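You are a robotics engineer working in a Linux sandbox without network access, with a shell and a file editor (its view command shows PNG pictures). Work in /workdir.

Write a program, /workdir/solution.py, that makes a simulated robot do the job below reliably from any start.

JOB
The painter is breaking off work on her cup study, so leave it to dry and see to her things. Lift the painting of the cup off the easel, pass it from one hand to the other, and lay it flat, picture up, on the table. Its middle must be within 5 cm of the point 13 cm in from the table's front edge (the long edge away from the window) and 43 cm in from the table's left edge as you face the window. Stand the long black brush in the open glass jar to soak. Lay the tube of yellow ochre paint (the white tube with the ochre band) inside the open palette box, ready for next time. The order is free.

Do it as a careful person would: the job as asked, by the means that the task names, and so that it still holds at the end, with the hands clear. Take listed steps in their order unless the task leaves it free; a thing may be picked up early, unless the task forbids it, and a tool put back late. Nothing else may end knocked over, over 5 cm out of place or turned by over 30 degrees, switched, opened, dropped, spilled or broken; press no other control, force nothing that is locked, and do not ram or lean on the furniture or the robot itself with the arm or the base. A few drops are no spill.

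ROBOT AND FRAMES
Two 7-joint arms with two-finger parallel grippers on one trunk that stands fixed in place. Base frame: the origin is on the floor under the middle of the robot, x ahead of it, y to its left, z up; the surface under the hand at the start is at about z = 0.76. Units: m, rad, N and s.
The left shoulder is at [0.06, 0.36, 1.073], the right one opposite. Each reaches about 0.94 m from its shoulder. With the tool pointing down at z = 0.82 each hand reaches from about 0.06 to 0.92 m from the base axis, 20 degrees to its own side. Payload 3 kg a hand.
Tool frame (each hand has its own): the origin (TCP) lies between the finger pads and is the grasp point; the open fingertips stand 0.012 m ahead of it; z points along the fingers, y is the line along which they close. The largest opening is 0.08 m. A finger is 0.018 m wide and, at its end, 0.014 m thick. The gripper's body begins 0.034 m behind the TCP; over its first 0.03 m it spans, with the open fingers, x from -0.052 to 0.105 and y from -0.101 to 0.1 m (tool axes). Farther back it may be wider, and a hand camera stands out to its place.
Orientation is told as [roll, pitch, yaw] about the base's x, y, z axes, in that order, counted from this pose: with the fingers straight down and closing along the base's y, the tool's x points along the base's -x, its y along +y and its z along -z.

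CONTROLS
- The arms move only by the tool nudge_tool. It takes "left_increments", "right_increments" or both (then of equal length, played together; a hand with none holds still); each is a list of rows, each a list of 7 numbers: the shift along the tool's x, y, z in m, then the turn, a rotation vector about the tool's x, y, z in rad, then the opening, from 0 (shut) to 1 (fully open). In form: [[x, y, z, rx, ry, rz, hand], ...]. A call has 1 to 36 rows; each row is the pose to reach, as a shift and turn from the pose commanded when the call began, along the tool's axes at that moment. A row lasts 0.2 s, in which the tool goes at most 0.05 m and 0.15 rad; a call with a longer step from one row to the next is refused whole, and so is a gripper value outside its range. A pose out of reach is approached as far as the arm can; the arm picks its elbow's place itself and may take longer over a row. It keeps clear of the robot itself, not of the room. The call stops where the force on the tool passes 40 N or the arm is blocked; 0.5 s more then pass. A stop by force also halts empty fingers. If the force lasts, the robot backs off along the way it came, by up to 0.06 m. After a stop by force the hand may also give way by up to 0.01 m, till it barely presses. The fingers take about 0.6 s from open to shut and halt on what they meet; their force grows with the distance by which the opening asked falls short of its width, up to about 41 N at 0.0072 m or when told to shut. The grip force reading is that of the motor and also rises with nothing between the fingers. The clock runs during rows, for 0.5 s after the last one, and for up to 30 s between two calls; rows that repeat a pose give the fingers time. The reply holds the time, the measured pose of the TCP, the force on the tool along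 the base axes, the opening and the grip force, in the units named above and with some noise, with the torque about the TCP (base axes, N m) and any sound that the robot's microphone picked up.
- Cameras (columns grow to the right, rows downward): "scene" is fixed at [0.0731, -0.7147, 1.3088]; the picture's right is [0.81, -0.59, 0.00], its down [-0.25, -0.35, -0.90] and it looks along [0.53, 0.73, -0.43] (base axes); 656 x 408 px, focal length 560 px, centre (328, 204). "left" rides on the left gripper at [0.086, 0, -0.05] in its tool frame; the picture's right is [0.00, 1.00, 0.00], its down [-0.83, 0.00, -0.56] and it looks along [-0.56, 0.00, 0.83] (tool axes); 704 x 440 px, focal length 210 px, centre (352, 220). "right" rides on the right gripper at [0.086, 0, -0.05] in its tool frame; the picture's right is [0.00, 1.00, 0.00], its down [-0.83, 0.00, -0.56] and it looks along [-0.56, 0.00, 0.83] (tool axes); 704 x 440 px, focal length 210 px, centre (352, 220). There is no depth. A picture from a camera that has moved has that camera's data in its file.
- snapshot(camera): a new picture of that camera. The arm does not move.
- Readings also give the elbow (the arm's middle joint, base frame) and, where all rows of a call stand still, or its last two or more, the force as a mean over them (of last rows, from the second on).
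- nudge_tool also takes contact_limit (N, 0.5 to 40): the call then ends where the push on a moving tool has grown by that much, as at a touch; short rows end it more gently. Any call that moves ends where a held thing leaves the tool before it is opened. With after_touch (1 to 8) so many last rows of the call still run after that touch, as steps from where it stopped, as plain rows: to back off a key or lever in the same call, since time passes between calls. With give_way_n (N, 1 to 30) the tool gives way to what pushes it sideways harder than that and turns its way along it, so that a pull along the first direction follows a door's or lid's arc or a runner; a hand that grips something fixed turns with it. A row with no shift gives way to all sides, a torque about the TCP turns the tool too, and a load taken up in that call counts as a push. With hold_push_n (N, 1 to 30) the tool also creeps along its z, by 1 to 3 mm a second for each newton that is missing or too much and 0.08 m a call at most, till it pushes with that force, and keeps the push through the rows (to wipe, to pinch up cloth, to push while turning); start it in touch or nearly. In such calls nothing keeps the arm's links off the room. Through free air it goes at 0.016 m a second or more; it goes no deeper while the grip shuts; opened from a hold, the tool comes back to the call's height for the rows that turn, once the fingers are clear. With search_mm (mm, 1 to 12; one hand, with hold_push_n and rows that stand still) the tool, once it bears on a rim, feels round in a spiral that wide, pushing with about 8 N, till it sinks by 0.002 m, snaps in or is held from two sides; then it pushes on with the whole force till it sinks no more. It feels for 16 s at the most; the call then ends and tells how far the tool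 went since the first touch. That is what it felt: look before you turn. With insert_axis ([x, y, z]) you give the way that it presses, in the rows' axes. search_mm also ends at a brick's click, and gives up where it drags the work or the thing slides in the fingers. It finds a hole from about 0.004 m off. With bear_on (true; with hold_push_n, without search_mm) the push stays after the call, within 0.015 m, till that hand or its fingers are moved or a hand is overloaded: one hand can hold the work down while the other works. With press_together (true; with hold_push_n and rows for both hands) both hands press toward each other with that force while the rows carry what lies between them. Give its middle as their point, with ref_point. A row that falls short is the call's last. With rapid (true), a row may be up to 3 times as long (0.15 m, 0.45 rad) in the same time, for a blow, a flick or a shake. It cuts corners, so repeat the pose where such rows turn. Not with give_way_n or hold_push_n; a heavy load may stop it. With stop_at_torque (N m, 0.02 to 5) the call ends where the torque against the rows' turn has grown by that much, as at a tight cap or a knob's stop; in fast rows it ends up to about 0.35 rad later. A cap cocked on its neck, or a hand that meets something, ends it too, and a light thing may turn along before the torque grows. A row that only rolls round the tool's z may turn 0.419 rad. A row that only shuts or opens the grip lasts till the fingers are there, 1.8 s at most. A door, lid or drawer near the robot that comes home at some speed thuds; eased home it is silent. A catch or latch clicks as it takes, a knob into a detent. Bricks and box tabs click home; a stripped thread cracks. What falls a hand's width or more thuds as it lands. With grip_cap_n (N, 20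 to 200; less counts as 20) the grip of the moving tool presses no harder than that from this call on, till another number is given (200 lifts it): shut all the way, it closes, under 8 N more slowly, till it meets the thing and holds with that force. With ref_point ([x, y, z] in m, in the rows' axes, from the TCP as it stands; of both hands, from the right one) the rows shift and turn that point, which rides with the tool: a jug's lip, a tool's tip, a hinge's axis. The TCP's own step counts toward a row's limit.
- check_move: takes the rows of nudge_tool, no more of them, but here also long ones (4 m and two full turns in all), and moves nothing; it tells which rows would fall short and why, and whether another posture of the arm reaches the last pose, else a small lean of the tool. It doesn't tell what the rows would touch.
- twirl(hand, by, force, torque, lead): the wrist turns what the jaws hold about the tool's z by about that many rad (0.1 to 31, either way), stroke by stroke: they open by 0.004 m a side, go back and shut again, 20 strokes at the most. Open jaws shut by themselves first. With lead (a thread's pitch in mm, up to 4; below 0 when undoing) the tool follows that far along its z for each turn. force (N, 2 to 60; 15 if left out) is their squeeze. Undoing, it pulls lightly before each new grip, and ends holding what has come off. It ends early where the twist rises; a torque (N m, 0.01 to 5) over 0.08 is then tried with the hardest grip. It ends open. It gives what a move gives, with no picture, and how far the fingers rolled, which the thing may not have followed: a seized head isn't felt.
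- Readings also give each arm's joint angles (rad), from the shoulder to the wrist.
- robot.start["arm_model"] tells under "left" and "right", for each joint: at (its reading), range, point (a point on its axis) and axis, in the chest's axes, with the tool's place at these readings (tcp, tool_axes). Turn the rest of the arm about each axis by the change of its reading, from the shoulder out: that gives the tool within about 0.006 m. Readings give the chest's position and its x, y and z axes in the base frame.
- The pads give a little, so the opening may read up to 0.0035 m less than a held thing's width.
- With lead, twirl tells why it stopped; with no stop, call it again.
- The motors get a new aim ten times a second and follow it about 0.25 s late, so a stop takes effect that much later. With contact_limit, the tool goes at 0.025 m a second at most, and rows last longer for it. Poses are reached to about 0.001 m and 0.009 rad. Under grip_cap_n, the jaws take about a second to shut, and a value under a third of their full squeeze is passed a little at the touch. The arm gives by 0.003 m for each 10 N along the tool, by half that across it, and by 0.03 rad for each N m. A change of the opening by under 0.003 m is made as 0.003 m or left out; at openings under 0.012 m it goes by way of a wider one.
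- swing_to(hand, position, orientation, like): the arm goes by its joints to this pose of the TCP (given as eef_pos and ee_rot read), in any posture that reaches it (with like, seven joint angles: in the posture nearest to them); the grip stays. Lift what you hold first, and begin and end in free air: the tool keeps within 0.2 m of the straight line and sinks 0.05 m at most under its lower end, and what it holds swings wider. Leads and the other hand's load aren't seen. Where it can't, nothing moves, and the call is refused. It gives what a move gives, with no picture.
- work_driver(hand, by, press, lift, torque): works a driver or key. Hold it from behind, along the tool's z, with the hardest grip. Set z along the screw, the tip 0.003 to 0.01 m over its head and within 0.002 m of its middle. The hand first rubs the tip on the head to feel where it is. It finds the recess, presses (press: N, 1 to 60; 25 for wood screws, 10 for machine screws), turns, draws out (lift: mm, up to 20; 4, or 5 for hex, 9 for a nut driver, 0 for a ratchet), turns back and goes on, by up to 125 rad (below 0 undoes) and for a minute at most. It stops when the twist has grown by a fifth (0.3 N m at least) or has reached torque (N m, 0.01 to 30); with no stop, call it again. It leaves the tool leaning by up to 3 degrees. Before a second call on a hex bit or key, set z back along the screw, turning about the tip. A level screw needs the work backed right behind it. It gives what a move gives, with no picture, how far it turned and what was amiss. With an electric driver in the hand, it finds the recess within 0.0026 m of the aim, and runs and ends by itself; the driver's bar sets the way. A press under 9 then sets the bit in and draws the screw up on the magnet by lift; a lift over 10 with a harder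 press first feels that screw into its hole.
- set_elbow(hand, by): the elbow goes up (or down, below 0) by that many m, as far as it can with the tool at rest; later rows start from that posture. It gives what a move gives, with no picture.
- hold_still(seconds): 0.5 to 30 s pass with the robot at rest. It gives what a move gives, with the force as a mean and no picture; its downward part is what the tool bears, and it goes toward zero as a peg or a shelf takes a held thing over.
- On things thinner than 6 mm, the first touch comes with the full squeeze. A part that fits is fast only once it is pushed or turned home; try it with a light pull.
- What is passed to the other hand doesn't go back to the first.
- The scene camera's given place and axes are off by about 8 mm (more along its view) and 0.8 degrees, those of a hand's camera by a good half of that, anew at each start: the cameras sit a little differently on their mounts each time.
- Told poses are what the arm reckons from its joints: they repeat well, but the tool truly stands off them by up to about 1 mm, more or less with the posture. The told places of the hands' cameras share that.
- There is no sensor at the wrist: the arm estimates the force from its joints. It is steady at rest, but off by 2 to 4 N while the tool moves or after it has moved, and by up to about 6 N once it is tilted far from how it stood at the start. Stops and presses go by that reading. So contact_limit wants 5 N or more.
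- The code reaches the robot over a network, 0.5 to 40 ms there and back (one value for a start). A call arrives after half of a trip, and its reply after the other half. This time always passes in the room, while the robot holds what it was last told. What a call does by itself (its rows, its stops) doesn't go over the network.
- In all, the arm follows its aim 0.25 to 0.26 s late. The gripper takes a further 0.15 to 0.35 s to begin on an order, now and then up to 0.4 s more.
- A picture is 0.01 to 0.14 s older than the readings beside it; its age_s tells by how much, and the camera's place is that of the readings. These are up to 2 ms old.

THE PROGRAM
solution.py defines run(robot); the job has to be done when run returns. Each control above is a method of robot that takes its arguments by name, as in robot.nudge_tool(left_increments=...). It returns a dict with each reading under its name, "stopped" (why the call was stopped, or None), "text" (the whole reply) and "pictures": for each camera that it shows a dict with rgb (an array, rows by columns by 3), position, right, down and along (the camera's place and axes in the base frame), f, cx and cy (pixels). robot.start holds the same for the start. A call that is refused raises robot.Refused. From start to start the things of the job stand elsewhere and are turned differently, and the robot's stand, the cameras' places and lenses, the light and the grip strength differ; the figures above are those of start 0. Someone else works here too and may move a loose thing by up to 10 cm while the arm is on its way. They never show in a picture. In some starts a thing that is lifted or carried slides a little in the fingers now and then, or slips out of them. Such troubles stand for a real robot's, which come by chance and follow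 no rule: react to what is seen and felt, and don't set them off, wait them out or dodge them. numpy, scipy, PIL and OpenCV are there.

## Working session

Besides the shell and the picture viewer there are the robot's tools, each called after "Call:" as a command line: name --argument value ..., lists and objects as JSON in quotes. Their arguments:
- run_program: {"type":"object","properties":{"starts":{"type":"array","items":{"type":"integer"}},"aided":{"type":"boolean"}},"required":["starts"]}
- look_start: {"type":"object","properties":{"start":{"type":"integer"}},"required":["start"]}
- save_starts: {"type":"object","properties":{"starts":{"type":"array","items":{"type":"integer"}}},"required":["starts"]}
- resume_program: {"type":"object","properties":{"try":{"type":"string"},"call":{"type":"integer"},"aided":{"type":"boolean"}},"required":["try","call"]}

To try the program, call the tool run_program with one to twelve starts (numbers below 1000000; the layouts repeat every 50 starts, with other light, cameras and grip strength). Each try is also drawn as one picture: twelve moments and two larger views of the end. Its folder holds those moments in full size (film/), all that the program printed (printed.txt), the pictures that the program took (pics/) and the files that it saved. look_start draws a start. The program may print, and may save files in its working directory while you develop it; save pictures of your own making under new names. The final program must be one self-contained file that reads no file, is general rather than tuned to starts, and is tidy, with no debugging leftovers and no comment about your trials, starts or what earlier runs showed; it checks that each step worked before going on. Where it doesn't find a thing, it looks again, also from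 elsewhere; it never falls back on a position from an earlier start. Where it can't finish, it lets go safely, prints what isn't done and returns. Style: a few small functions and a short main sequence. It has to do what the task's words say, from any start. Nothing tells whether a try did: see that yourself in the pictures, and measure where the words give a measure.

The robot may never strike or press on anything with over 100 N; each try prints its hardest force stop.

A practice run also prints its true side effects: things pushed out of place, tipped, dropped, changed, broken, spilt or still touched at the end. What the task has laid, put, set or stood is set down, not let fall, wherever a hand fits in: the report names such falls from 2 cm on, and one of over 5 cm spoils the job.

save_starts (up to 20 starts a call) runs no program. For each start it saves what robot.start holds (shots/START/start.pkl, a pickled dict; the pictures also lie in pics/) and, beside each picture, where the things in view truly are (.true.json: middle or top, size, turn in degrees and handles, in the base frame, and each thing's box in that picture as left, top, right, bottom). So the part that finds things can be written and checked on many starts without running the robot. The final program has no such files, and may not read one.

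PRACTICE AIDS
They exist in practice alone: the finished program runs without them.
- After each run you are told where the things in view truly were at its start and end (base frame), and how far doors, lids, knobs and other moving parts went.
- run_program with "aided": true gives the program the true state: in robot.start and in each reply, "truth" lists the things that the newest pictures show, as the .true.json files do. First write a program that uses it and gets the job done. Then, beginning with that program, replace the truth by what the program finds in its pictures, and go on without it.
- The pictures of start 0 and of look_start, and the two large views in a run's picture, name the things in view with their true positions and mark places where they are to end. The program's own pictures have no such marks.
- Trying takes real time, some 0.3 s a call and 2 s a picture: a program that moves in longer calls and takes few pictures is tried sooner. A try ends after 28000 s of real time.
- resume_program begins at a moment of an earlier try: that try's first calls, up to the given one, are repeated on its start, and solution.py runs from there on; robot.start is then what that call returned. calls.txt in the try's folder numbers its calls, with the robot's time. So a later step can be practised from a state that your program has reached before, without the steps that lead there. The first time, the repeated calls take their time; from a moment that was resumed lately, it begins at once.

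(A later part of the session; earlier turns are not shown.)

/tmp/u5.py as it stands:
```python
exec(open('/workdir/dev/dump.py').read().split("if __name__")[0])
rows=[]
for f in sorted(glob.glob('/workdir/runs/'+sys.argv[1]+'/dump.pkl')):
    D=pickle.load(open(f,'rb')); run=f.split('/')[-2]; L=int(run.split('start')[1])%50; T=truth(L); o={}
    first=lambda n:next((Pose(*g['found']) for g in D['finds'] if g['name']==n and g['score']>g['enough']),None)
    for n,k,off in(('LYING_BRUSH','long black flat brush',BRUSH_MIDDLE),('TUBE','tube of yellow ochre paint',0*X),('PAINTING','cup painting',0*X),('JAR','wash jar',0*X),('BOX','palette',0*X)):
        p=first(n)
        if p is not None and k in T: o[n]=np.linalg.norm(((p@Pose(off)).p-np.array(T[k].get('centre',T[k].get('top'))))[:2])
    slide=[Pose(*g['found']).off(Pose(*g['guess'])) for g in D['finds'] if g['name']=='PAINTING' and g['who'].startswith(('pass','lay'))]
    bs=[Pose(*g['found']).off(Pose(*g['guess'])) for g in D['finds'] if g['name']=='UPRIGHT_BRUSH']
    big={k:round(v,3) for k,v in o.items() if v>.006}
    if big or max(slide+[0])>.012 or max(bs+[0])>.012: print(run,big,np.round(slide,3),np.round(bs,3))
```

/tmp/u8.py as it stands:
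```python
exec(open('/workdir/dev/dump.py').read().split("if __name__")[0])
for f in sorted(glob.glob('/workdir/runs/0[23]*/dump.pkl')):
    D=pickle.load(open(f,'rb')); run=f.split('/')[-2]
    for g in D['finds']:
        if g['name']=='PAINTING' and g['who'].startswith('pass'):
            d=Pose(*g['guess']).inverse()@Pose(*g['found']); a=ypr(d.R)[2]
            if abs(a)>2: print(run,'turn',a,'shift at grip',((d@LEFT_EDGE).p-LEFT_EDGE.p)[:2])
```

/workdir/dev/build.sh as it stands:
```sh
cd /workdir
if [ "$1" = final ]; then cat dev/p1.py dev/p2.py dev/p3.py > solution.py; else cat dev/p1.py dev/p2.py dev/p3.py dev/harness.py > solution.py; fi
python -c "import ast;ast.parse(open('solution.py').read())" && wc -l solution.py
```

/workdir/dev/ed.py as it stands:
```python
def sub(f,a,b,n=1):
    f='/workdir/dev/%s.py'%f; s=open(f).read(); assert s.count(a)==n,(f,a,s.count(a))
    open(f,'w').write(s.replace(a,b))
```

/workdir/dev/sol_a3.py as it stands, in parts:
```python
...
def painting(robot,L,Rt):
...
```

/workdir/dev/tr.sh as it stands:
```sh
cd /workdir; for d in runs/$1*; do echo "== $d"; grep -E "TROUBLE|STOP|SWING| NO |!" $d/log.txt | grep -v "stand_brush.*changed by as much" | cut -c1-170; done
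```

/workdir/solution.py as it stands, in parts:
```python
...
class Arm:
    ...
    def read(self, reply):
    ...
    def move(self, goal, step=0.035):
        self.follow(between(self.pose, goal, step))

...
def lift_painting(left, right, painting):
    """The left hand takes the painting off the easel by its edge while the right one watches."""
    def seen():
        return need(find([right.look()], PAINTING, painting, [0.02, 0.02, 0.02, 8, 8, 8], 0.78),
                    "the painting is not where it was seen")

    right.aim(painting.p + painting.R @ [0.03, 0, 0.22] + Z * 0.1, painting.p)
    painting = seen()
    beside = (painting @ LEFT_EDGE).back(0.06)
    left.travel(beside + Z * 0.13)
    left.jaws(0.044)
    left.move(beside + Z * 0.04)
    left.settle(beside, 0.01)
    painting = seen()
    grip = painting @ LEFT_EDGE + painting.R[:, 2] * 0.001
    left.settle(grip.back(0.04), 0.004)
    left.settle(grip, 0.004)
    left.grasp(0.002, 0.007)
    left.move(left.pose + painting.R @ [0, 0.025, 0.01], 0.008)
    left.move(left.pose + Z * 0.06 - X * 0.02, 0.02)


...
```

```bash
cd /workdir; cat dev/p2.py
```

```text
# ---------------------------------------------------------------- cameras

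class View:
    """A hand camera's picture; seat is how far the camera sits off its told place (shift, turn)."""

    def __init__(self, picture, seat):
        self.picture = picture
        self.f, self.centre = float(picture["f"]), np.float32([picture["cx"], picture["cy"]])
        self.tone = np.log(picture["rgb"][:275].astype(np.float32) + 6)  # the fingers begin below these rows
        self.reseat(seat)

    def reseat(self, seat):
        told = np.c_[self.picture["right"], self.picture["down"], self.picture["along"]]
        self.eye = self.picture["position"] + told @ seat[:3]
        self.axes = told @ Rot.from_rotvec(seat[3:]).as_matrix()

    def pixels(self, points):
        d = (points - self.eye.astype(points.dtype)) @ self.axes.astype(points.dtype)
        return d[..., :2] * (self.f / np.maximum(d[..., 2:], 1e-3)) + self.centre

    def rays(self, pixels):
        return np.c_[(pixels - self.centre) / self.f, np.ones(len(pixels))] @ self.axes.T

    def sample(self, points):
        """Log colours at a table of points; NaN where they are out of view."""
        return cv2.remap(self.tone, np.float32(self.pixels(points) - 0.5), None, cv2.INTER_LINEAR,
                         borderValue=(np.nan,) * 3)


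def keypoints(view, cell=0.0012):
    """Marks on the table as seen from above: their places, pixels and descriptors."""
    x, y = np.arange(0.15, 1.1, cell)[:, None], np.arange(-0.7, 0.8, cell)
    plan = np.stack(np.broadcast_arrays(x, y, BOX_FLOOR), -1)
    grey = 16 * np.exp(view.sample(plan).mean(-1) / 2)
    near = np.uint8(np.isfinite(grey) & (np.linalg.norm(plan - view.eye, axis=-1) < 0.62))
    keys, descriptors = cv2.SIFT_create(contrastThreshold=0.015).detectAndCompute(
        np.uint8(np.nan_to_num(grey).clip(0, 255)), cv2.erode(near, np.ones((15, 15))))
    places = plan[0, 0] + cell * np.reshape([(key.pt[1], key.pt[0], 0) for key in keys], (-1, 3))
    return places, view.pixels(places), descriptors


def shared_marks(views):
    """For each two views from different places, the pixels at which both show the same marks."""
    marked = [(view, *keypoints(view)) for view in views]
    for (a, at_a, px_a, keys_a), (b, at_b, px_b, keys_b) in itertools.combinations(marked, 2):
        if min(len(at_a), len(at_b)) > 1 and np.linalg.norm(a.eye - b.eye) > 0.05:
            same = [(m.queryIdx, m.trainIdx) for m, n in cv2.BFMatcher().knnMatch(keys_a, keys_b, k=2)
                    if m.distance < 0.8 * n.distance and np.linalg.norm(at_a[m.queryIdx] - at_b[m.trainIdx]) < 0.05]
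            i, j = np.array(same, int).reshape(-1, 2).T
            yield a, px_a[i], b, px_b[j]


def calibrate(groups):
    """The seats of the cameras, one for each group of views, at which the rays to the same marks meet."""
    shared, usual = list(shared_marks(itertools.chain(*groups))), np.repeat([0.005, 0.008], 3)

    def gaps(x):
        for group, seat in zip(groups, x.reshape(-1, 6) * usual):
            for view in group:
                view.reseat(seat)
        skew = [(np.cross(a.rays(i), b.rays(j)), b.eye - a.eye) for a, i, b, j in shared]
        return np.concatenate([n @ base / np.linalg.norm(n, axis=1) / 0.001 for n, base in skew] + [x / 2])

    x = np.zeros(6 * len(groups))
    for loss in ("soft_l1", "cauchy"):
        x = least_squares(gaps, x, loss=loss).x
    gaps(x)
    return x.reshape(-1, 6) * usual


# ---------------------------------------------------------------- what the things look like
# A look is a list of point pairs in a thing's own frame, each with the contrast that is expected between them.

BRIGHT, WARM, YELLOW = np.ones(3) / 3, np.array([1, 0, -1]), np.array([0.5, 0.5, -1])


def pairs(a, b, colour=(0, 0, 0), change=0, weight=1):
    """Points a have more of a colour than points b, or differ from them; with a weight below 0 they are alike."""
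    a, b = np.broadcast_arrays(*(np.stack(np.broadcast_arrays(*p), -1).reshape(-1, 3) for p in (a, b)))
    return np.c_[a, b, np.tile([*colour, change, weight / len(a)], (len(a), 1))]


def outline(length, width, z, gap, **contrast):
    """Pairs across the four sides of a rectangle, from inside to outside."""
    s = np.linspace(-0.45, 0.45, 7)
    sides = [[(s * length, k * (width / 2 + g), z) for g in (-gap, gap)] for k in (1, -1)]
    ends = [[(k * (length / 2 + g), s * width, z) for g in (-gap, gap)] for k in (1, -1)]
    return np.vstack([pairs(*edge, **contrast) for edge in sides + ends])


def ring(a, b, n, x=0, y=0):
    t = np.linspace(0, 2 * np.pi, n, endpoint=False)
    return x + a * np.cos(t), y + b * np.sin(t), 0


def corner_look():
    """The table's front left corner: two long edges with plain table inside them."""
    y, x = np.linspace(-1.2, -0.05, 40), np.linspace(0.02, 0.25, 12)
    return np.vstack([pairs((g, y, 0), (-g, y, 0), change=1.5) for g in (0.004, 0.012)]
                     + [pairs((g, y, 0), (g + 0.015, y, 0), change=1.5, weight=-0.5) for g in (0.004, 0.02, 0.036)]
                     + [pairs((x, g, 0), (x, -g, 0), 2 * BRIGHT) for g in (0.004, 0.012)]
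                     + [pairs((x, -g, 0), (x, -g - 0.03, 0), change=1.5, weight=-0.5) for g in (0.004, 0.034)])


def painting_look():
    """From the middle, x to the picture's right and z out of it: the outline, the dark coffee, the saucer's shadow."""
    cup, coffee = ring(0.046, 0.026, 10, 0.025, 0.038), ring(0.022, 0.008, 10, 0.025, 0.038)
    x, y = np.array([[-0.075, -0.05, -0.025], [-0.054, -0.061, -0.066]])
    return np.vstack([outline(0.24, 0.18, 0.002, gap, change=2) for gap in (0.002, 0.007)]
                     + [pairs(cup, coffee, 2 * BRIGHT, weight=4)]
                     + [pairs((x, y + g, 0), (x, y, 0), 3 * BRIGHT) for g in (0.018, -0.018)])


def lying_brush_look():
    """From the tip, x along the handle: tan bristles, a bright ferrule and a long grey line on the brown table."""
    head, handle = np.linspace(0.004, 0.054, 6), np.linspace(0.07, 0.29, 14)
    return np.vstack([pairs((head, 0, 0), (head, g, 0), 2 * BRIGHT, weight=2) for g in (0.009, -0.009)]
                     + [pairs((handle, 0, 0), (handle, g, 0), -2 * WARM, change=2, weight=2) for g in (0.007, -0.007)]
                     + [pairs((handle, 0.007, 0), (handle, -0.007, 0), change=2, weight=-2),
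                        pairs((0.003, 0, 0), ([-0.003, -0.01], 0, 0), 1.5 * BRIGHT),
                        pairs((0.052, 0, 0), ([0.063, 0.07], 0, 0), 1.5 * BRIGHT, weight=0.5),
                        pairs((0.008, 0, 0), ([0.03, 0.045], 0, 0), 4 * WARM, weight=0.5)])


def upright_brush_look():
    """The same frame, seen along y: a dark line against the room."""
    head, handle = np.linspace(0.004, 0.05, 6), np.linspace(0.065, 0.2, 14)
    return np.vstack([pairs((handle, 0, g), (handle, 0, 0), 1.5 * BRIGHT, 0.5, weight=2) for g in (0.008, -0.008)]
                     + [pairs((head, 0, g), (head, 0, 0), change=2, weight=0.5) for g in (0.007, -0.007)]
                     + [pairs((handle, 0, 0.008), (handle, 0, -0.008), change=2, weight=-1),
                        pairs(([0.045, 0.052], 0, 0), ([0.07, 0.063], 0, 0), BRIGHT)])


def standing_brush_look():
    """The same frame: the part of the handle that stands out of the jar, darker than what was there before."""
    handle = np.linspace(0.08, 0.3, 30)
    return np.vstack([pairs((handle, 0, g), (handle, 0, 0), 2 * BRIGHT) for g in (0.008, -0.008)])


def jar_look():
    """The golden ring round the jar's neck."""
    gold, inside, outside = (ring(r, r, 32) for r in (0.0285, 0.022, 0.035))
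    return np.vstack([pairs(gold, beside, BRIGHT + 6 * YELLOW) for beside in (inside, outside)]
                     + [pairs(inside, outside, change=2, weight=-0.3)])


def ochre_band():
    y = np.array([-0.006, 0, 0.006])
    return [pairs((0.022, y, 0.014), (white, y, 0.013), 1.5 * YELLOW, weight=2) for white in (0.007, 0.036, -0.02)]


def tube_look():
    """From the middle, x toward the cap: the ochre band, the dark cap and the white outline on the table."""
    x, y = np.linspace(-0.042, 0.008, 4), np.array([-0.006, 0, 0.006])
    half, z = 0.0125 + (0.04 - x) * 0.055, 0.001 + x * 0.12
    return np.vstack(ochre_band()
                     + [pairs((x, k * (half - g), z), (x, k * (half + g), z), 0.8 * BRIGHT)
                        for k in (1, -1) for g in (0.003, 0.008)]
                     + [pairs((0.022, y, 0.014), (0.022, g, 0.005), BRIGHT + YELLOW) for g in (0.024, -0.024)]
                     + [pairs((-0.046, y, -0.005), (-0.054, y, -0.005), 0.8 * BRIGHT),
                        pairs((0.036, y, 0.01), (0.048, y, 0.01), 0.8 * BRIGHT)])


def boxed_tube_look():
    """The same frame, on the box's white floor: the ochre band, the dark cap and the plain body."""
    x, y = np.linspace(-0.042, -0.009, 3), np.array([-0.006, 0, 0.006])
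    return np.vstack(ochre_band()
                     + [pairs((g, y, 0.01), (0.048, y * 0.6, 0.01), BRIGHT, weight=2) for g in (0.036, 0, -0.03)]
                     + [pairs((x, 0, 0), (x + 0.012, g, 0.003), change=2, weight=-2) for g in (0.008, -0.008)])


def box_look():
    """From the middle of the white floor, y toward the row of paint blobs: the floor, the rim, the dark blobs."""
    x, y = np.array([[-0.137, -0.1, -0.136, -0.03], [0.061, 0.09, 0.011, 0.07]])
    return np.vstack([outline(0.315, 0.23, 0, gap, colour=BRIGHT - WARM, weight=0.5) for gap in (0.006, 0.02)]
                     + [outline(0.335, 0.25, 0.025, 0.002, colour=2 * BRIGHT, weight=1.5),
                        pairs((-x, -y, 0), (x, y, 0.003), BRIGHT, weight=2)])


CORNER, PAINTING, JAR, BOX = corner_look(), painting_look(), jar_look(), box_look()
LYING_BRUSH, UPRIGHT_BRUSH, STANDING_BRUSH = lying_brush_look(), upright_brush_look(), standing_brush_look()
TUBE, BOXED_TUBE = tube_look(), boxed_tube_look()


# ---------------------------------------------------------------- finding things

def match(views, look, places, axes, least=1):
    """How well a look agrees with the views at each pose, up to 1; least is the part of it that should be in view."""
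    look, places, axes = map(np.float32, (look, places, axes))
    points, colour, change = np.r_[look[:, :3], look[:, 3:6]], look[:, 6:9], look[:, 9]
    weight, scores = look[:, 10] / look[:, 10].clip(0).sum(), []
    for k in range(0, len(places), 2000):
        placed = points @ axes[k:k + 2000].transpose(0, 2, 1) + places[k:k + 2000, None]
        d = np.subtract(*np.split(np.array([view.sample(placed) for view in views]), 2, axis=2))
        agree = np.tanh(np.einsum("vnpc,pc->vnp", d, colour) + change * np.sqrt(np.einsum("vnpc,vnpc->vnp", d, d)))
        seen = np.isfinite(agree).sum(0)
        scores.append(np.nansum(agree, 0) / seen.clip(1) @ weight / np.maximum((seen > 0) @ weight.clip(0), least))
    return np.concatenate(scores)


def find(views, look, guess, span, enough, tries=5000, least=1, about=np.zeros(3)):
    """The best pose of a look within a span of a guess (m and degrees, its own axes); None if it agrees too little."""
    span, random = np.r_[span[:3], np.radians(span[3:])], np.random.default_rng(0)

    def poses(x):
        spin = Rot.from_euler("xyz", x[:, 3:]).as_matrix()
        return guess.p + (x[:, :3] + about - spin @ about) @ guess.R.T, guess.R @ spin

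    x = (np.arange(tries)[:, None] * np.sqrt([2, 3, 5, 7, 11, 13]) % 1 * 2 - 1) * span
    score, step = match(views, look, *poses(x), least), np.minimum(span, [0.008] * 3 + [0.1] * 3)
    for keep in (300, 200, 120, 80, 50, 30, 20, 12, 8, 5, 3, 2, 1, 1, 1, 1):
        size = 3000 // max(keep, 5)
        noise = random.normal(size=(keep, size, 6)) * step * np.linspace(0, 1, size)[:, None] ** 2
        brood = (x[np.argsort(-score)[:keep], None] + noise).clip(-1.1 * span, 1.1 * span)
        scores = match(views, look, *poses(brood.reshape(-1, 6)), least).reshape(keep, size)
        x, score, step = brood[np.arange(keep), scores.argmax(1)], scores.max(1), step * 0.9
    return Pose(*(part[0] for part in poses(x))) if score[0] > enough else None


def search(arm, viewpoints, *what, **options):
    """Looks from one place after another until the last two pictures show the thing; None if none do."""
    views = []
    for eye, target, ahead in viewpoints:
        views.append(arm.view(eye, (*target, TABLE), ahead))
        found = len(views) > 1 and find(views[-2:], *what, **options)
        if found:
            return found
```

```bash
cd /workdir; python - <<'E'
exec(open('/workdir/dev/ed.py').read())
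sub('p3',"""    left.move(left.pose + painting.R @ [0, 0.025, 0.01], 0.008)
    left.move(left.pose + Z * 0.06 - X * 0.02, 0.02)
""","""    left.move(left.pose + painting.R @ [0, 0.06, 0.012], 0.01)
    left.move(left.pose + Z * 0.06 - X * 0.02, 0.015)
""")
E
sh dev/build.sh; cat dev/harness.py; ls runs | tail -5
```

```text
949 solution.py


# ======== dev harness
import pickle, sys, time
np.set_printoptions(precision=3, suppress=True, linewidth=190)
LOG = open('log.txt', 'w'); PICS = []; FINDS = []; NOW = [0]; TR = {}
def log(*a): print('%6.1f' % NOW[0], *a, file=LOG, flush=True)
def who():
    f = sys._getframe(2)
    while f.f_code.co_name in ('search', 'held_painting', 'see_jar', 'play', 'follow', 'move', 'feel', 'travel', 'jaws', 'swing', 'aim', 'view', 'look', '_read', 'wrapped', '<lambda>', '<genexpr>', 'seen', 'rise', 'settle', 'first', 'reaches_by'): f = f.f_back
    return '%s:%d' % (f.f_code.co_name, f.f_lineno)
def ypr(R): return np.round(Rot.from_matrix(R).as_euler('xyz', degrees=True), 1)
_read0 = Arm.read
def _read(self, reply):
    s = _read0(self, reply); NOW[0] = reply['time_s']
    TR.update({t['name']: t for t in reply.get('truth', [])})
    if s: log('  STOP', self.name, who(), s[:70], self.pose.p, 'o', self.opening)
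    for line in reply['text'].split('\n'):
        if 'sound' in line.lower(): log('  !', who(), line[:150])
    return s
Arm.read = _read
_look0 = Arm.look
def wrapped(self):
    v = _look0(self); v.n = len(PICS); PICS.append(dict(cam=self.name, pic=v.picture, who=who(), pose=tuple(self.pose), q=self.q)); return v
Arm.look = wrapped
_find0 = find
def find(views, look, guess, span, enough, tries=5000, least=1, about=np.zeros(3)):
    r = _find0(views, look, guess, span, -9, tries, least, about); s = match(views, look, r.p[None], r.R[None], least)[0]
    name = next((k for k, v in globals().items() if v is look), 'part')
    FINDS.append(dict(name=name, views=[v.n for v in views], guess=tuple(guess), span=span, enough=enough, tries=tries, least=least, about=about, found=tuple(r), score=s, who=who()))
    log('find', name, who(), [v.n for v in views], '%.2f' % s, 'ok' if s > enough else 'NO', r.p, ypr(r.R), 'off %.3f' % r.off(guess))
    return r if s > enough else None
def _note(name):
    f0 = getattr(Arm, name)
    def wrapped(self, *a, **k):
        r = f0(self, *a, **k)
        if name != 'reaches' or not r: log(' ', name, self.name[0], who(), r, self.pose.p, 'o', self.opening, 'q', self.q.round(2))
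        return r
    setattr(Arm, name, wrapped)
for _n in ('grasp', 'feel', 'reaches'): _note(_n)
_swing0 = Arm.swing
def _swing(self, goal, like):
    if like is not ELBOW_UP: log('  SWING', self.name, who(), goal.p)
    return _swing0(self, goal, like)
Arm.swing = _swing
_attempt0 = attempt
def attempt(task, step, arms, *a):
    def wrapped(*b):
        log('==', step.__name__)
        try: return step(*b)
        except Exception as e:
            log('TROUBLE', e); print('T', step.__name__, e); raise
    return _attempt0(task, wrapped, arms, *a)
_cal0 = calibrate; SEATS = {}
def calibrate(g):
    s = _cal0(g); SEATS.update(left=s[0], right=s[1]); log('seats', s.ravel() * 1000); return s
_run0 = run
def run(robot):
    try: _run0(robot)
    finally: pickle.dump(dict(pics=PICS, finds=FINDS, seats=SEATS), open('dump.pkl', 'wb'))
030_start3597
030_start3648
030_start3699
031_start3648
032_start3648
```

Call:
run_program --starts '[3719,3737,3745,3747,3748,3727,3740,3739]'

```text
start 3719: the program ran to its end; ended at 428 s after 293 calls; force stops 0; side effects: none; picture: runs/033_start3719/film.png
truly, at the start (base frame, m): cup painting middle [0.868, 0.122, 0.86], turned -74.0 degrees; table front edge top [0.48, -0.15, 0.76], turned -90.0 degrees; long black flat brush middle [0.37, -0.37, 0.764], turned 85.0 degrees; wash jar top [0.73, 0.33, 0.764], turned -90.0 degrees; tube of yellow ochre paint middle [0.95, -0.277, 0.767], turned -90.0 degrees; palette top [0.683, -0.197, 0.764], turned 180.0 degrees; eraser middle [0.635, 0.3, 0.766], turned -80.0 degrees; brush wash jar middle [0.73, 0.33, 0.806], turned -90.0 degrees; blob of yellow paint middle [0.561, -0.267, 0.773], slid to -0.0 (shut 0.0, open 0.002); black paint rag middle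 [0.742, 0.107, 0.766], its own corners [[0.647, 0.234, 0.761], [0.68, -0.001, 0.762], [0.845, -0.005, 0.761], [0.805, 0.195, 0.77]], 71% lying open; blob of yellow ochre paint middle [0.621, -0.26, 0.773], slid to -0.0 (shut 0.0, open 0.002); remote number seven key middle [0.67, -0.008, 0.78], slid to -0.0 (shut 0.0, open 0.001); remote number four key middle [0.685, -0.008, 0.78], slid to -0.0 (shut 0.0, open 0.001); remote number zero key middle [0.655, -0.021, 0.78], slid to -0.0 (shut 0.0, open 0.001); remote number eight key middle [0.67, -0.021, 0.78], slid to -0.0 (shut 0.0, open 0.001); palette box middle [0.683, -0.197, 0.777], turned 180.0 degrees
truly, at the end (base frame, m): cup painting middle [0.481, 0.248, 0.762], turned -91.0 degrees; table front edge top [0.48, -0.15, 0.76], turned -90.0 degrees; long black flat brush middle [0.756, 0.294, 0.897], turned 128.0 degrees; wash jar top [0.73, 0.33, 0.764], turned -90.0 degrees; tube of yellow ochre paint middle [0.962, -0.279, 0.767], turned -84.0 degrees; palette top [0.682, -0.196, 0.764], turned 180.0 degrees; eraser middle [0.635, 0.3, 0.766], turned -80.0 degrees; brush wash jar middle [0.73, 0.33, 0.806], turned -90.0 degrees
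truly, parts that move: blob of yellow paint slides from 0 (shut) to 2 (open) mm: -0 at the start, -0 to -0 on the way, -0 at the end; blob of yellow ochre paint slides from 0 (shut) to 2 (open) mm: -0 at the start, -0 to -0 on the way, -0 at the end; remote number seven key slides from 0 (shut) to 1 (open) mm: -0 at the start, -0 to -0 on the way, -0 at the end; remote number four key slides from 0 (shut) to 1 (open) mm: -0 at the start, -0 to -0 on the way, -0 at the end; remote number zero key slides from 0 (shut) to 1 (open) mm: -0 at the start, -0 to -0 on the way, -0 at the end; remote number eight key slides from 0 (shut) to 1 (open) mm: -0 at the start, -0 to -0 on the way, -0 at the end; blob of white paint slides from 0 (shut) to 2 (open) mm: -0 at the start, -0 to -0 on the way, -0 at the end; blob of crimson paint slides from 0 (shut) to 2 (open) mm: -0 at the start, -0 to -0 on the way, -0 at the end
T stow_tube the right hand missed its grip
T stow_tube no grip on the tube is within reach
T stow_tube no grip on the tube is within reach
Not done: laying the tube in the palette box (the right hand missed its grip; no grip on the tube is within reach)

start 3737: the program ran to its end; ended at 385 s after 258 calls; force stops 0; side effects: none; picture: runs/033_start3737/film.png
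truly, at the start (base frame, m): cup painting middle [0.818, 0.122, 0.86], turned -74.0 degrees; table front edge top [0.43, -0.15, 0.76], turned -90.0 degrees; long black flat brush middle [0.467, -0.3, 0.764], turned 70.0 degrees; wash jar top [0.68, 0.33, 0.764], turned -90.0 degrees; tube of yellow ochre paint middle [0.9, -0.277, 0.767], turned -90.0 degrees; palette top [0.695, -0.213, 0.764], turned -91.0 degrees; brush wash jar middle [0.68, 0.33, 0.806], turned -90.0 degrees; eraser middle [0.585, 0.3, 0.766], turned -80.0 degrees; black paint rag middle [0.692, 0.107, 0.766], its own corners [[0.597, 0.234, 0.761], [0.63, -0.001, 0.762], [0.795, -0.005, 0.761], [0.755, 0.195, 0.77]], 71% lying open; table easel middle [0.824, 0.125, 0.842], turned -74.0 degrees; palette box middle [0.695, -0.213, 0.777], turned -91.0 degrees; remote number seven key middle [0.62, -0.008, 0.78], slid to -0.0 (shut 0.0, open 0.001); remote number four key middle [0.635, -0.008, 0.78], slid to -0.0 (shut 0.0, open 0.001); remote number zero key middle [0.605, -0.021, 0.78], slid to -0.0 (shut 0.0, open 0.001); remote number eight key middle [0.62, -0.021, 0.78], slid to -0.0 (shut 0.0, open 0.001); remote number five key middle [0.635, -0.021, 0.78], slid to -0.0 (shut 0.0, open 0.001)
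truly, at the end (base frame, m): cup painting middle [0.432, 0.251, 0.762], turned -90.0 degrees; table front edge top [0.43, -0.15, 0.76], turned -90.0 degrees; long black flat brush middle [0.707, 0.295, 0.897], turned 128.0 degrees; wash jar top [0.68, 0.33, 0.764], turned -90.0 degrees; tube of yellow ochre paint middle [0.665, -0.236, 0.777], turned -127.0 degrees; palette top [0.695, -0.213, 0.764], turned -91.0 degrees; eraser middle [0.585, 0.3, 0.766], turned -80.0 degrees; brush wash jar middle [0.68, 0.33, 0.806], turned -90.0 degrees
truly, parts that move: remote number seven key slides from 0 (shut) to 1 (open) mm: -0 at the start, -0 to -0 on the way, -0 at the end; remote number four key slides from 0 (shut) to 1 (open) mm: -0 at the start, -0 to -0 on the way, -0 at the end; remote number zero key slides from 0 (shut) to 1 (open) mm: -0 at the start, -0 to -0 on the way, -0 at the end; remote number eight key slides from 0 (shut) to 1 (open) mm: -0 at the start, -0 to -0 on the way, -0 at the end; remote number five key slides from 0 (shut) to 1 (open) mm: -0 at the start, -0 to -0 on the way, -0 at the end; remote number nine key slides from 0 (shut) to 1 (open) mm: -0 at the start, -0 to -0 on the way, -0 at the end; blob of yellow ochre paint slides from 0 (shut) to 2 (open) mm: -0 at the start, -0 to -0 on the way, -0 at the end; remote number six key slides from 0 (shut) to 1 (open) mm: -0 at the start, -0 to -0 on the way, -0 at the end

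start 3745: the program ran to its end; ended at 320 s after 227 calls; force stops 0; side effects: none; picture: runs/033_start3745/film.png
truly, at the start (base frame, m): cup painting middle [0.768, 0.122, 0.86], turned -74.0 degrees; table front edge top [0.38, -0.15, 0.76], turned -90.0 degrees; long black flat brush middle [0.372, -0.216, 0.764], turned 148.0 degrees; wash jar top [0.607, 0.304, 0.764], turned 97.0 degrees; tube of yellow ochre paint middle [0.85, -0.277, 0.767], turned -90.0 degrees; palette top [0.645, -0.213, 0.764], turned -91.0 degrees; blob of yellow ochre paint middle [0.706, -0.275, 0.773], slid to -0.0 (shut 0.0, open 0.002); palette box middle [0.645, -0.213, 0.777], turned -91.0 degrees; blob of yellow paint middle [0.713, -0.336, 0.773], slid to -0.0 (shut 0.0, open 0.002); blob of crimson paint middle [0.717, -0.184, 0.772], slid to -0.0 (shut 0.0, open 0.002); blob of white paint middle [0.735, -0.192, 0.775], slid to -0.0 (shut 0.0, open 0.002); blob of orange paint middle [0.726, -0.157, 0.776], slid to -0.0 (shut 0.0, open 0.002); brush wash jar middle [0.607, 0.304, 0.806], turned 97.0 degrees; blob of violet paint middle [0.738, -0.115, 0.774], slid to -0.0 (shut 0.0, open 0.002); blob of brown paint middle [0.659, -0.077, 0.773], slid to -0.0 (shut 0.0, open 0.002); blob of blue paint middle [0.708, -0.078, 0.774], slid to -0.0 (shut 0.0, open 0.002)
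truly, at the end (base frame, m): cup painting middle [0.384, 0.247, 0.762], turned -90.0 degrees; table front edge top [0.38, -0.15, 0.76], turned -90.0 degrees; long black flat brush middle [0.634, 0.269, 0.897], turned 127.0 degrees; wash jar top [0.607, 0.304, 0.764], turned 97.0 degrees; tube of yellow ochre paint middle [0.612, -0.236, 0.777], turned -90.0 degrees; palette top [0.645, -0.213, 0.764], turned -91.0 degrees; can of picture varnish middle [0.535, 0.635, 0.834], turned -90.0 degrees; brush wash jar middle [0.607, 0.304, 0.806], turned 97.0 degrees; eraser middle [0.535, 0.3, 0.766], turned -80.0 degrees; work lamp head middle [0.746, -0.603, 1.246], turned to -35.0 degrees (shut -35.0, open 0.0); blank canvas panel middle [0.675, 0.49, 0.762], turned -88.0 degrees; tube box lid middle [0.634, -0.8, 0.805], turned to -0.0 degrees (shut 0.0, open 105.0)
truly, parts that move: blob of yellow ochre paint slides from 0 (shut) to 2 (open) mm: -0 at the start, -0 to -0 on the way, -0 at the end; blob of yellow paint slides from 0 (shut) to 2 (open) mm: -0 at the start, -0 to -0 on the way, -0 at the end; blob of crimson paint slides from 0 (shut) to 2 (open) mm: -0 at the start, -0 to -0 on the way, -0 at the end; blob of white paint slides from 0 (shut) to 2 (open) mm: -0 at the start, -0 to -0 on the way, -0 at the end; blob of orange paint slides from 0 (shut) to 2 (open) mm: -0 at the start, -0 to -0 on the way, -0 at the end; blob of violet paint slides from 0 (shut) to 2 (open) mm: -0 at the start, -0 to -0 on the way, -0 at the end; blob of brown paint slides from 0 (shut) to 2 (open) mm: -0 at the start, -0 to -0 on the way, -0 at the end; blob of blue paint slides from 0 (shut) to 2 (open) mm: -0 at the start, -0 to -0 on the way, -0 at the end

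start 3747: the program ran to its end; ended at 373 s after 262 calls; force stops 0; side effects: none; picture: runs/033_start3747/film.png
truly, at the start (base frame, m): cup painting middle [0.768, 0.072, 0.86], turned -74.0 degrees; table front edge top [0.38, -0.2, 0.76], turned -90.0 degrees; long black flat brush middle [0.334, -0.398, 0.764], turned 108.0 degrees; wash jar top [0.53, 0.364, 0.764], turned 170.0 degrees; tube of yellow ochre paint middle [0.85, -0.327, 0.767], turned -90.0 degrees; palette top [0.644, -0.263, 0.764], turned -91.0 degrees; blob of yellow paint middle [0.713, -0.386, 0.773], slid to -0.0 (shut 0.0, open 0.002); red round brush middle [0.673, -0.504, 0.763], turned -2.0 degrees; blob of yellow ochre paint middle [0.706, -0.325, 0.773], slid to -0.0 (shut 0.0, open 0.002); palette box middle [0.644, -0.263, 0.777], turned -91.0 degrees; table easel middle [0.774, 0.075, 0.842], turned -74.0 degrees; black paint rag middle [0.642, 0.057, 0.766], its own corners [[0.547, 0.184, 0.761], [0.58, -0.051, 0.762], [0.745, -0.055, 0.761], [0.705, 0.145, 0.77]], 71% lying open; wide green brush middle [0.661, -0.544, 0.767], turned -3.0 degrees; eraser middle [0.535, 0.25, 0.766], turned -80.0 degrees; blob of crimson paint middle [0.717, -0.234, 0.772], slid to -0.0 (shut 0.0, open 0.002); remote number one key middle [0.6, -0.058, 0.78], slid to -0.0 (shut 0.0, open 0.001)
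truly, at the end (base frame, m): cup painting middle [0.382, 0.195, 0.762], turned -89.0 degrees; table front edge top [0.38, -0.2, 0.76], turned -90.0 degrees; long black flat brush middle [0.557, 0.33, 0.897], turned 125.0 degrees; wash jar top [0.53, 0.364, 0.764], turned 170.0 degrees; tube of yellow ochre paint middle [0.612, -0.281, 0.777], turned -92.0 degrees; palette top [0.644, -0.263, 0.764], turned -91.0 degrees; varnish spray button middle [0.535, 0.585, 0.917], slid to -0.0 (shut 0.0, open 0.003); brush wash jar middle [0.53, 0.364, 0.806], turned 170.0 degrees; work lamp head middle [0.746, -0.653, 1.246], turned to -35.0 degrees (shut -35.0, open 0.0); blank canvas panel middle [0.675, 0.44, 0.762], turned -88.0 degrees
truly, parts that move: blob of yellow paint slides from 0 (shut) to 2 (open) mm: -0 at the start, -0 to -0 on the way, -0 at the end; blob of yellow ochre paint slides from 0 (shut) to 2 (open) mm: -0 at the start, -0 to -0 on the way, -0 at the end; blob of crimson paint slides from 0 (shut) to 2 (open) mm: -0 at the start, -0 to -0 on the way, -0 at the end; remote number one key slides from 0 (shut) to 1 (open) mm: -0 at the start, -0 to -0 on the way, -0 at the end; blob of white paint slides from 0 (shut) to 2 (open) mm: -0 at the start, -0 to -0 on the way, -0 at the end; varnish spray button slides from 0 (shut) to 3 (open) mm: -0 at the start, -0 to -0 on the way, -0 at the end; remote number four key slides from 0 (shut) to 1 (open) mm: -0 at the start, -0 to -0 on the way, -0 at the end; remote number two key slides from 0 (shut) to 1 (open) mm: -0 at the start, -0 to -0 on the way, -0 at the end

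start 3748: the program ran to its end; ended at 321 s after 226 calls; force stops 0; side effects: none; picture: runs/033_start3748/film.png
truly, at the start (base frame, m): cup painting middle [0.718, 0.073, 0.86], turned -74.0 degrees; table front edge top [0.33, -0.2, 0.76], turned -90.0 degrees; long black flat brush middle [0.286, -0.18, 0.764], turned -45.0 degrees; wash jar top [0.477, 0.397, 0.764], turned 49.0 degrees; tube of yellow ochre paint middle [0.8, -0.327, 0.767], turned -90.0 degrees; palette top [0.595, -0.263, 0.764], turned -91.0 degrees; palette box middle [0.595, -0.263, 0.777], turned -91.0 degrees; blob of yellow ochre paint middle [0.656, -0.325, 0.773], slid to -0.0 (shut 0.0, open 0.002); blob of yellow paint middle [0.663, -0.385, 0.773], slid to -0.0 (shut 0.0, open 0.002); blob of crimson paint middle [0.667, -0.234, 0.772], slid to -0.0 (shut 0.0, open 0.002); blob of white paint middle [0.685, -0.241, 0.775], slid to -0.0 (shut 0.0, open 0.002); table easel middle [0.724, 0.075, 0.842], turned -74.0 degrees; blob of orange paint middle [0.676, -0.207, 0.776], slid to -0.0 (shut 0.0, open 0.002); blob of brown paint middle [0.609, -0.127, 0.773], slid to -0.0 (shut 0.0, open 0.002); blob of violet paint middle [0.688, -0.164, 0.774], slid to -0.0 (shut 0.0, open 0.002); red round brush middle [0.623, -0.504, 0.763], turned -1.0 degrees
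truly, at the end (base frame, m): cup painting middle [0.335, 0.199, 0.762], turned -90.0 degrees; table front edge top [0.33, -0.2, 0.76], turned -90.0 degrees; long black flat brush middle [0.507, 0.364, 0.897], turned 131.0 degrees; wash jar top [0.477, 0.397, 0.764], turned 49.0 degrees; tube of yellow ochre paint middle [0.56, -0.285, 0.777], turned -94.0 degrees; palette top [0.595, -0.263, 0.764], turned -91.0 degrees; varnish spray button middle [0.485, 0.585, 0.917], slid to -0.0 (shut 0.0, open 0.003); can of picture varnish middle [0.485, 0.585, 0.834], turned -90.0 degrees; brush wash jar middle [0.477, 0.397, 0.806], turned 49.0 degrees; work lamp head middle [0.696, -0.653, 1.246], turned to -35.0 degrees (shut -35.0, open 0.0); eraser middle [0.485, 0.25, 0.766], turned -80.0 degrees; blank canvas panel middle [0.625, 0.44, 0.762], turned -88.0 degrees; steel oil dipper middle [0.635, -0.625, 0.773], turned -90.0 degrees; wide green brush middle [0.611, -0.544, 0.767], turned -3.0 degrees; red round brush middle [0.623, -0.504, 0.763], turned -1.0 degrees; tube box lid middle [0.585, -0.85, 0.805], turned to -0.0 degrees (shut 0.0, open 105.0)
truly, parts that move: blob of yellow ochre paint slides from 0 (shut) to 2 (open) mm: -0 at the start, -0 to -0 on the way, -0 at the end; blob of yellow paint slides from 0 (shut) to 2 (open) mm: -0 at the start, -0 to -0 on the way, -0 at the end; blob of crimson paint slides from 0 (shut) to 2 (open) mm: -0 at the start, -0 to -0 on the way, -0 at the end; blob of white paint slides from 0 (shut) to 2 (open) mm: -0 at the start, -0 to -0 on the way, -0 at the end; blob of orange paint slides from 0 (shut) to 2 (open) mm: -0 at the start, -0 to -0 on the way, -0 at the end; blob of brown paint slides from 0 (shut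) to 2 (open) mm: -0 at the start, -0 to -0 on the way, -0 at the end; blob of violet paint slides from 0 (shut) to 2 (open) mm: -0 at the start, -0 to -0 on the way, -0 at the end; varnish spray button slides from 0 (shut) to 3 (open) mm: -0 at the start, -0 to -0 on the way, -0 at the end

start 3727: the program ran to its end; ended at 323 s after 227 calls; force stops 0; side effects: none; picture: runs/033_start3727/film.png
truly, at the start (base frame, m): cup painting middle [0.718, 0.073, 0.86], turned -74.0 degrees; table front edge top [0.33, -0.2, 0.76], turned -90.0 degrees; long black flat brush middle [0.276, -0.334, 0.764], turned 128.0 degrees; wash jar top [0.562, 0.238, 0.764], turned -178.0 degrees; tube of yellow ochre paint middle [0.8, -0.327, 0.767], turned -90.0 degrees; palette top [0.645, -0.295, 0.764], turned -90.0 degrees; varnish spray button middle [0.485, 0.585, 0.917], slid to -0.0 (shut 0.0, open 0.003); can of picture varnish middle [0.485, 0.585, 0.834], turned -90.0 degrees; palette box middle [0.645, -0.295, 0.778], turned -90.0 degrees; blob of yellow ochre paint middle [0.707, -0.357, 0.774], slid to -0.0 (shut 0.0, open 0.002); red round brush middle [0.623, -0.504, 0.763], turned -1.0 degrees; blob of yellow paint middle [0.714, -0.417, 0.773], slid to -0.0 (shut 0.0, open 0.002); blob of crimson paint middle [0.717, -0.266, 0.772], slid to -0.0 (shut 0.0, open 0.002); blob of brown paint middle [0.658, -0.159, 0.774], slid to -0.0 (shut 0.0, open 0.002); remote number nine key middle [0.52, -0.084, 0.78], slid to -0.0 (shut 0.0, open 0.001); wide green brush middle [0.611, -0.544, 0.767], turned -3.0 degrees
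truly, at the end (base frame, m): cup painting middle [0.33, 0.198, 0.762], turned -91.0 degrees; table front edge top [0.33, -0.2, 0.76], turned -90.0 degrees; long black flat brush middle [0.579, 0.198, 0.898], turned 113.0 degrees; wash jar top [0.562, 0.238, 0.764], turned -178.0 degrees; tube of yellow ochre paint middle [0.609, -0.322, 0.777], turned -90.0 degrees; palette top [0.644, -0.295, 0.764], turned -90.0 degrees; varnish spray button middle [0.485, 0.585, 0.917], slid to -0.0 (shut 0.0, open 0.003); can of picture varnish middle [0.485, 0.585, 0.834], turned -90.0 degrees; work lamp head middle [0.696, -0.653, 1.246], turned to -35.0 degrees (shut -35.0, open 0.0); brush wash jar middle [0.562, 0.238, 0.806], turned -178.0 degrees; eraser middle [0.485, 0.25, 0.766], turned -80.0 degrees; blank canvas panel middle [0.625, 0.44, 0.762], turned -88.0 degrees; steel oil dipper middle [0.635, -0.625, 0.773], turned -90.0 degrees; wide green brush middle [0.611, -0.544, 0.767], turned -3.0 degrees; red round brush middle [0.623, -0.504, 0.763], turned -1.0 degrees; tube box lid middle [0.585, -0.85, 0.805], turned to -0.0 degrees (shut 0.0, open 105.0)
truly, parts that move: varnish spray button slides from 0 (shut) to 3 (open) mm: -0 at the start, -0 to -0 on the way, -0 at the end; blob of yellow ochre paint slides from 0 (shut) to 2 (open) mm: -0 at the start, -0 to -0 on the way, -0 at the end; blob of yellow paint slides from 0 (shut) to 2 (open) mm: -0 at the start, -0 to -0 on the way, -0 at the end; blob of crimson paint slides from 0 (shut) to 2 (open) mm: -0 at the start, -0 to -0 on the way, -0 at the end; blob of brown paint slides from 0 (shut) to 2 (open) mm: -0 at the start, -0 to -0 on the way, -0 at the end; remote number nine key slides from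 0 (shut) to 1 (open) mm: -0 at the start, -0 to -0 on the way, -0 at the end; remote number six key slides from 0 (shut) to 1 (open) mm: -0 at the start, -0 to -0 on the way, -0 at the end; work lamp head turns from -35 (shut) to 0 (open) degrees: -35 at the start, -35 to -35 on the way, -35 at the end

start 3740: the program ran to its end; ended at 369 s after 260 calls; force stops 0; side effects: none; picture: runs/033_start3740/film.png
truly, at the start (base frame, m): cup painting middle [0.718, 0.123, 0.86], turned -74.0 degrees; table front edge top [0.33, -0.15, 0.76], turned -90.0 degrees; long black flat brush middle [0.416, -0.406, 0.764], turned -178.0 degrees; wash jar top [0.562, 0.317, 0.764], turned -156.0 degrees; tube of yellow ochre paint middle [0.8, -0.277, 0.767], turned -90.0 degrees; palette top [0.595, -0.213, 0.764], turned -91.0 degrees; brush wash jar middle [0.562, 0.317, 0.806], turned -156.0 degrees; table easel middle [0.724, 0.125, 0.842], turned -74.0 degrees; black paint rag middle [0.592, 0.107, 0.766], its own corners [[0.497, 0.234, 0.761], [0.53, -0.001, 0.762], [0.695, -0.005, 0.761], [0.655, 0.196, 0.77]], 71% lying open; eraser middle [0.485, 0.3, 0.766], turned -80.0 degrees; remote back key middle [0.605, -0.009, 0.78], slid to -0.0 (shut 0.0, open 0.001); remote volume up key middle [0.594, -0.01, 0.78], slid to -0.0 (shut 0.0, open 0.001); remote mute key middle [0.575, -0.008, 0.78], slid to -0.0 (shut 0.0, open 0.001); remote left key middle [0.619, -0.012, 0.78], slid to -0.0 (shut 0.0, open 0.001); remote volume down key middle [0.585, -0.01, 0.78], slid to -0.0 (shut 0.0, open 0.001); remote list key middle [0.637, -0.013, 0.78], slid to -0.0 (shut 0.0, open 0.001)
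truly, at the end (base frame, m): cup painting middle [0.334, 0.246, 0.762], turned -91.0 degrees; table front edge top [0.33, -0.15, 0.76], turned -90.0 degrees; long black flat brush middle [0.587, 0.281, 0.897], turned 126.0 degrees; wash jar top [0.562, 0.317, 0.764], turned -156.0 degrees; tube of yellow ochre paint middle [0.565, -0.239, 0.777], turned -89.0 degrees; palette top [0.595, -0.213, 0.764], turned -91.0 degrees; can of picture varnish middle [0.485, 0.635, 0.834], turned -90.0 degrees; brush wash jar middle [0.562, 0.317, 0.806], turned -156.0 degrees; work lamp head middle [0.696, -0.603, 1.246], turned to -35.0 degrees (shut -35.0, open 0.0); eraser middle [0.485, 0.3, 0.766], turned -80.0 degrees; blank canvas panel middle [0.625, 0.49, 0.762], turned -88.0 degrees; tube box lid middle [0.585, -0.8, 0.805], turned to -0.0 degrees (shut 0.0, open 105.0); steel oil dipper middle [0.635, -0.575, 0.773], turned -90.0 degrees; wooden tube box middle [0.585, -0.8, 0.78], turned -90.0 degrees; wide green brush middle [0.611, -0.494, 0.767], turned -3.0 degrees
truly, parts that move: remote back key slides from 0 (shut) to 1 (open) mm: -0 at the start, -0 to -0 on the way, -0 at the end; remote volume up key slides from 0 (shut) to 1 (open) mm: -0 at the start, -0 to -0 on the way, -0 at the end; remote mute key slides from 0 (shut) to 1 (open) mm: -0 at the start, -0 to -0 on the way, -0 at the end; remote left key slides from 0 (shut) to 1 (open) mm: -0 at the start, -0 to -0 on the way, -0 at the end; remote volume down key slides from 0 (shut) to 1 (open) mm: -0 at the start, -0 to -0 on the way, -0 at the end; remote list key slides from 0 (shut) to 1 (open) mm: -0 at the start, -0 to -0 on the way, -0 at the end; blob of yellow paint slides from 0 (shut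) to 2 (open) mm: -0 at the start, -0 to -0 on the way, -0 at the end; blob of yellow ochre paint slides from 0 (shut) to 2 (open) mm: -0 at the start, -0 to -0 on the way, -0 at the end

start 3739: the program ran to its end; ended at 327 s after 226 calls; force stops 0; side effects: none; picture: runs/033_start3739/film.png
truly, at the start (base frame, m): cup painting middle [0.768, 0.122, 0.86], turned -74.0 degrees; table front edge top [0.38, -0.15, 0.76], turned -90.0 degrees; long black flat brush middle [0.364, -0.162, 0.764], turned 156.0 degrees; wash jar top [0.756, 0.327, 0.764], turned -175.0 degrees; tube of yellow ochre paint middle [0.85, -0.277, 0.767], turned -90.0 degrees; palette top [0.645, -0.213, 0.764], turned -91.0 degrees; table easel middle [0.774, 0.125, 0.842], turned -74.0 degrees; brush wash jar middle [0.756, 0.327, 0.806], turned -175.0 degrees; black paint rag middle [0.642, 0.107, 0.766], its own corners [[0.547, 0.234, 0.761], [0.58, -0.001, 0.762], [0.745, -0.005, 0.761], [0.705, 0.195, 0.77]], 71% lying open; eraser middle [0.535, 0.3, 0.766], turned -80.0 degrees; remote back key middle [0.655, -0.009, 0.78], slid to -0.0 (shut 0.0, open 0.001); remote volume up key middle [0.644, -0.01, 0.78], slid to -0.0 (shut 0.0, open 0.001); remote volume down key middle [0.635, -0.01, 0.78], slid to -0.0 (shut 0.0, open 0.001); remote left key middle [0.669, -0.012, 0.78], slid to -0.0 (shut 0.0, open 0.001); remote list key middle [0.687, -0.013, 0.78], slid to -0.0 (shut 0.0, open 0.001); remote number one key middle [0.6, -0.008, 0.78], slid to -0.0 (shut 0.0, open 0.001)
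truly, at the end (base frame, m): cup painting middle [0.382, 0.245, 0.762], turned -89.0 degrees; table front edge top [0.38, -0.15, 0.76], turned -90.0 degrees; long black flat brush middle [0.783, 0.292, 0.897], turned 129.0 degrees; wash jar top [0.756, 0.327, 0.764], turned -175.0 degrees; tube of yellow ochre paint middle [0.613, -0.238, 0.777], turned -90.0 degrees; palette top [0.645, -0.213, 0.764], turned -91.0 degrees; varnish spray button middle [0.535, 0.635, 0.917], slid to -0.0 (shut 0.0, open 0.003); eraser middle [0.535, 0.3, 0.766], turned -80.0 degrees; work lamp head middle [0.746, -0.603, 1.246], turned to -35.0 degrees (shut -35.0, open 0.0); blank canvas panel middle [0.675, 0.49, 0.762], turned -88.0 degrees
truly, parts that move: remote back key slides from 0 (shut) to 1 (open) mm: -0 at the start, -0 to -0 on the way, -0 at the end; remote volume up key slides from 0 (shut) to 1 (open) mm: -0 at the start, -0 to -0 on the way, -0 at the end; remote volume down key slides from 0 (shut) to 1 (open) mm: -0 at the start, -0 to -0 on the way, -0 at the end; remote left key slides from 0 (shut) to 1 (open) mm: -0 at the start, -0 to -0 on the way, -0 at the end; remote list key slides from 0 (shut) to 1 (open) mm: -0 at the start, -0 to -0 on the way, -0 at the end; remote number one key slides from 0 (shut) to 1 (open) mm: -0 at the start, -0 to -0 on the way, -0 at the end; blob of yellow ochre paint slides from 0 (shut) to 2 (open) mm: -0 at the start, -0 to -0 on the way, -0 at the end; blob of yellow paint slides from 0 (shut) to 2 (open) mm: -0 at the start, -0 to -0 on the way, -0 at the end
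```

```bash
cd /workdir; sh dev/tr.sh 033; python /tmp/u8.py; python /tmp/u5.py '033*'; sed -n '/== stow_tube/,$p' runs/033_start3719/log.txt | cut -c1-220; ls -d runs/*19 runs/*69
```

```text
== runs/033_start3719
 304.5   STOP left dip_brush:734 stopped in row 4 (left hand): the force on the tool changed by as much [0.756 0.295 0.965] o 0.0056
 350.5   STOP right pick_tube:819 stopped in row 9 (right hand): the force on the tool changed by as muc [ 0.944 -0.285  0.785] o 0.0799
 355.8 TROUBLE the right hand missed its grip
 386.7 TROUBLE no grip on the tube is within reach
 416.1 TROUBLE no grip on the tube is within reach
== runs/033_start3727
 253.4   STOP left dip_brush:734 stopped in row 4 (left hand): the force on the tool changed by as much [0.582 0.198 0.968] o 0.0048
== runs/033_start3737
 308.9   STOP left dip_brush:734 stopped in row 4 (left hand): the force on the tool changed by as much [0.707 0.294 0.968] o 0.0046
== runs/033_start3739
 257.3   STOP left dip_brush:734 stopped in row 4 (left hand): the force on the tool changed by as much [0.786 0.289 0.971] o 0.0053
== runs/033_start3740
 301.1   STOP left dip_brush:734 stopped in row 4 (left hand): the force on the tool changed by as much [0.589 0.278 0.965] o 0.0052
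== runs/033_start3745
 252.8   STOP left dip_brush:734 stopped in row 4 (left hand): the force on the tool changed by as much [0.636 0.268 0.968] o 0.0053
== runs/033_start3747
 301.9   STOP left dip_brush:734 stopped in row 3 (left hand): the force on the tool changed by as much [0.557 0.337 0.97 ] o 0.0053
 356.0   STOP right lay_tube:834 stopped in row 9 (right hand): the force on the tool changed by as muc [ 0.611 -0.309  0.79 ] o 0.0253
== runs/033_start3748
 131.7   STOP right prop_painting:609 stopped in row 5 (right hand): the force on the tool changed by as muc [0.332 0.209 0.948] o 0.0037
 250.4   STOP left dip_brush:734 stopped in row 4 (left hand): the force on the tool changed by as much [0.506 0.369 0.972] o 0.0046
022_start1390 turn 2.7 shift at grip [-0.003 -0.006]
023_start1577 turn -5.9 shift at grip [ 0.004 -0.004]
029_start3183 turn -2.1 shift at grip [0.004 0.003]
029_start3234 turn -2.1 shift at grip [0.005 0.001]
030_start3387 turn -3.7 shift at grip [-0.003 -0.01 ]
030_start3545 turn -2.5 shift at grip [-0.006 -0.015]
030_start3597 turn -2.3 shift at grip [-0.004 -0.013]
030_start3648 turn -15.6 shift at grip [-0.001 -0.013]
033_start3748 {'BOX': np.float64(0.007)} [0.004] [0.005 0.002]
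 321.6 == stow_tube
 328.1 find BOX find_box:525 [36, 37] 0.70 ok [ 0.684 -0.197  0.77 ] [  0.    0.  179.7] off 0.413
 332.8 find TUBE find_tube:784 [38] 0.89 ok [ 0.949 -0.277  0.767] [  0.   0. -92.] off 0.307
 346.1 find TUBE pick_tube:816 [39] 0.93 ok [ 0.949 -0.279  0.767] [  0.    0.  -93.6] off 0.005
 350.5   STOP right pick_tube:819 stopped in row 9 (right hand): the force on the tool changed by as muc [ 0.944 -0.285  0.785] o 0.0799
 350.5   feel r pick_tube:819 True [ 0.944 -0.285  0.785] o 0.0799 q [ 0.14  1.55 -0.04  0.48 -1.05  0.61 -1.56]
 355.8 TROUBLE the right hand missed its grip
 368.8 == stow_tube
 376.6 find BOX find_box:525 [40, 41] 0.72 ok [ 0.684 -0.196  0.77 ] [  0.    0.  179.5] off 0.413
 381.2 find TUBE find_tube:784 [42] 0.89 ok [ 0.962 -0.279  0.767] [  0.    0.  -84.3] off 0.307
 386.7 TROUBLE no grip on the tube is within reach
 400.3 == stow_tube
 406.6 find BOX find_box:525 [43, 44] 0.70 ok [ 0.684 -0.197  0.77 ] [  0.    0.  179.5] off 0.413
 411.3 find TUBE find_tube:784 [45] 0.88 ok [ 0.963 -0.277  0.767] [  0.    0.  -82.4] off 0.304
 416.1 TROUBLE no grip on the tube is within reach
runs/022_start1219
runs/023_start1519
runs/025_start1869
runs/026_start2269
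runs/033_start3719
```

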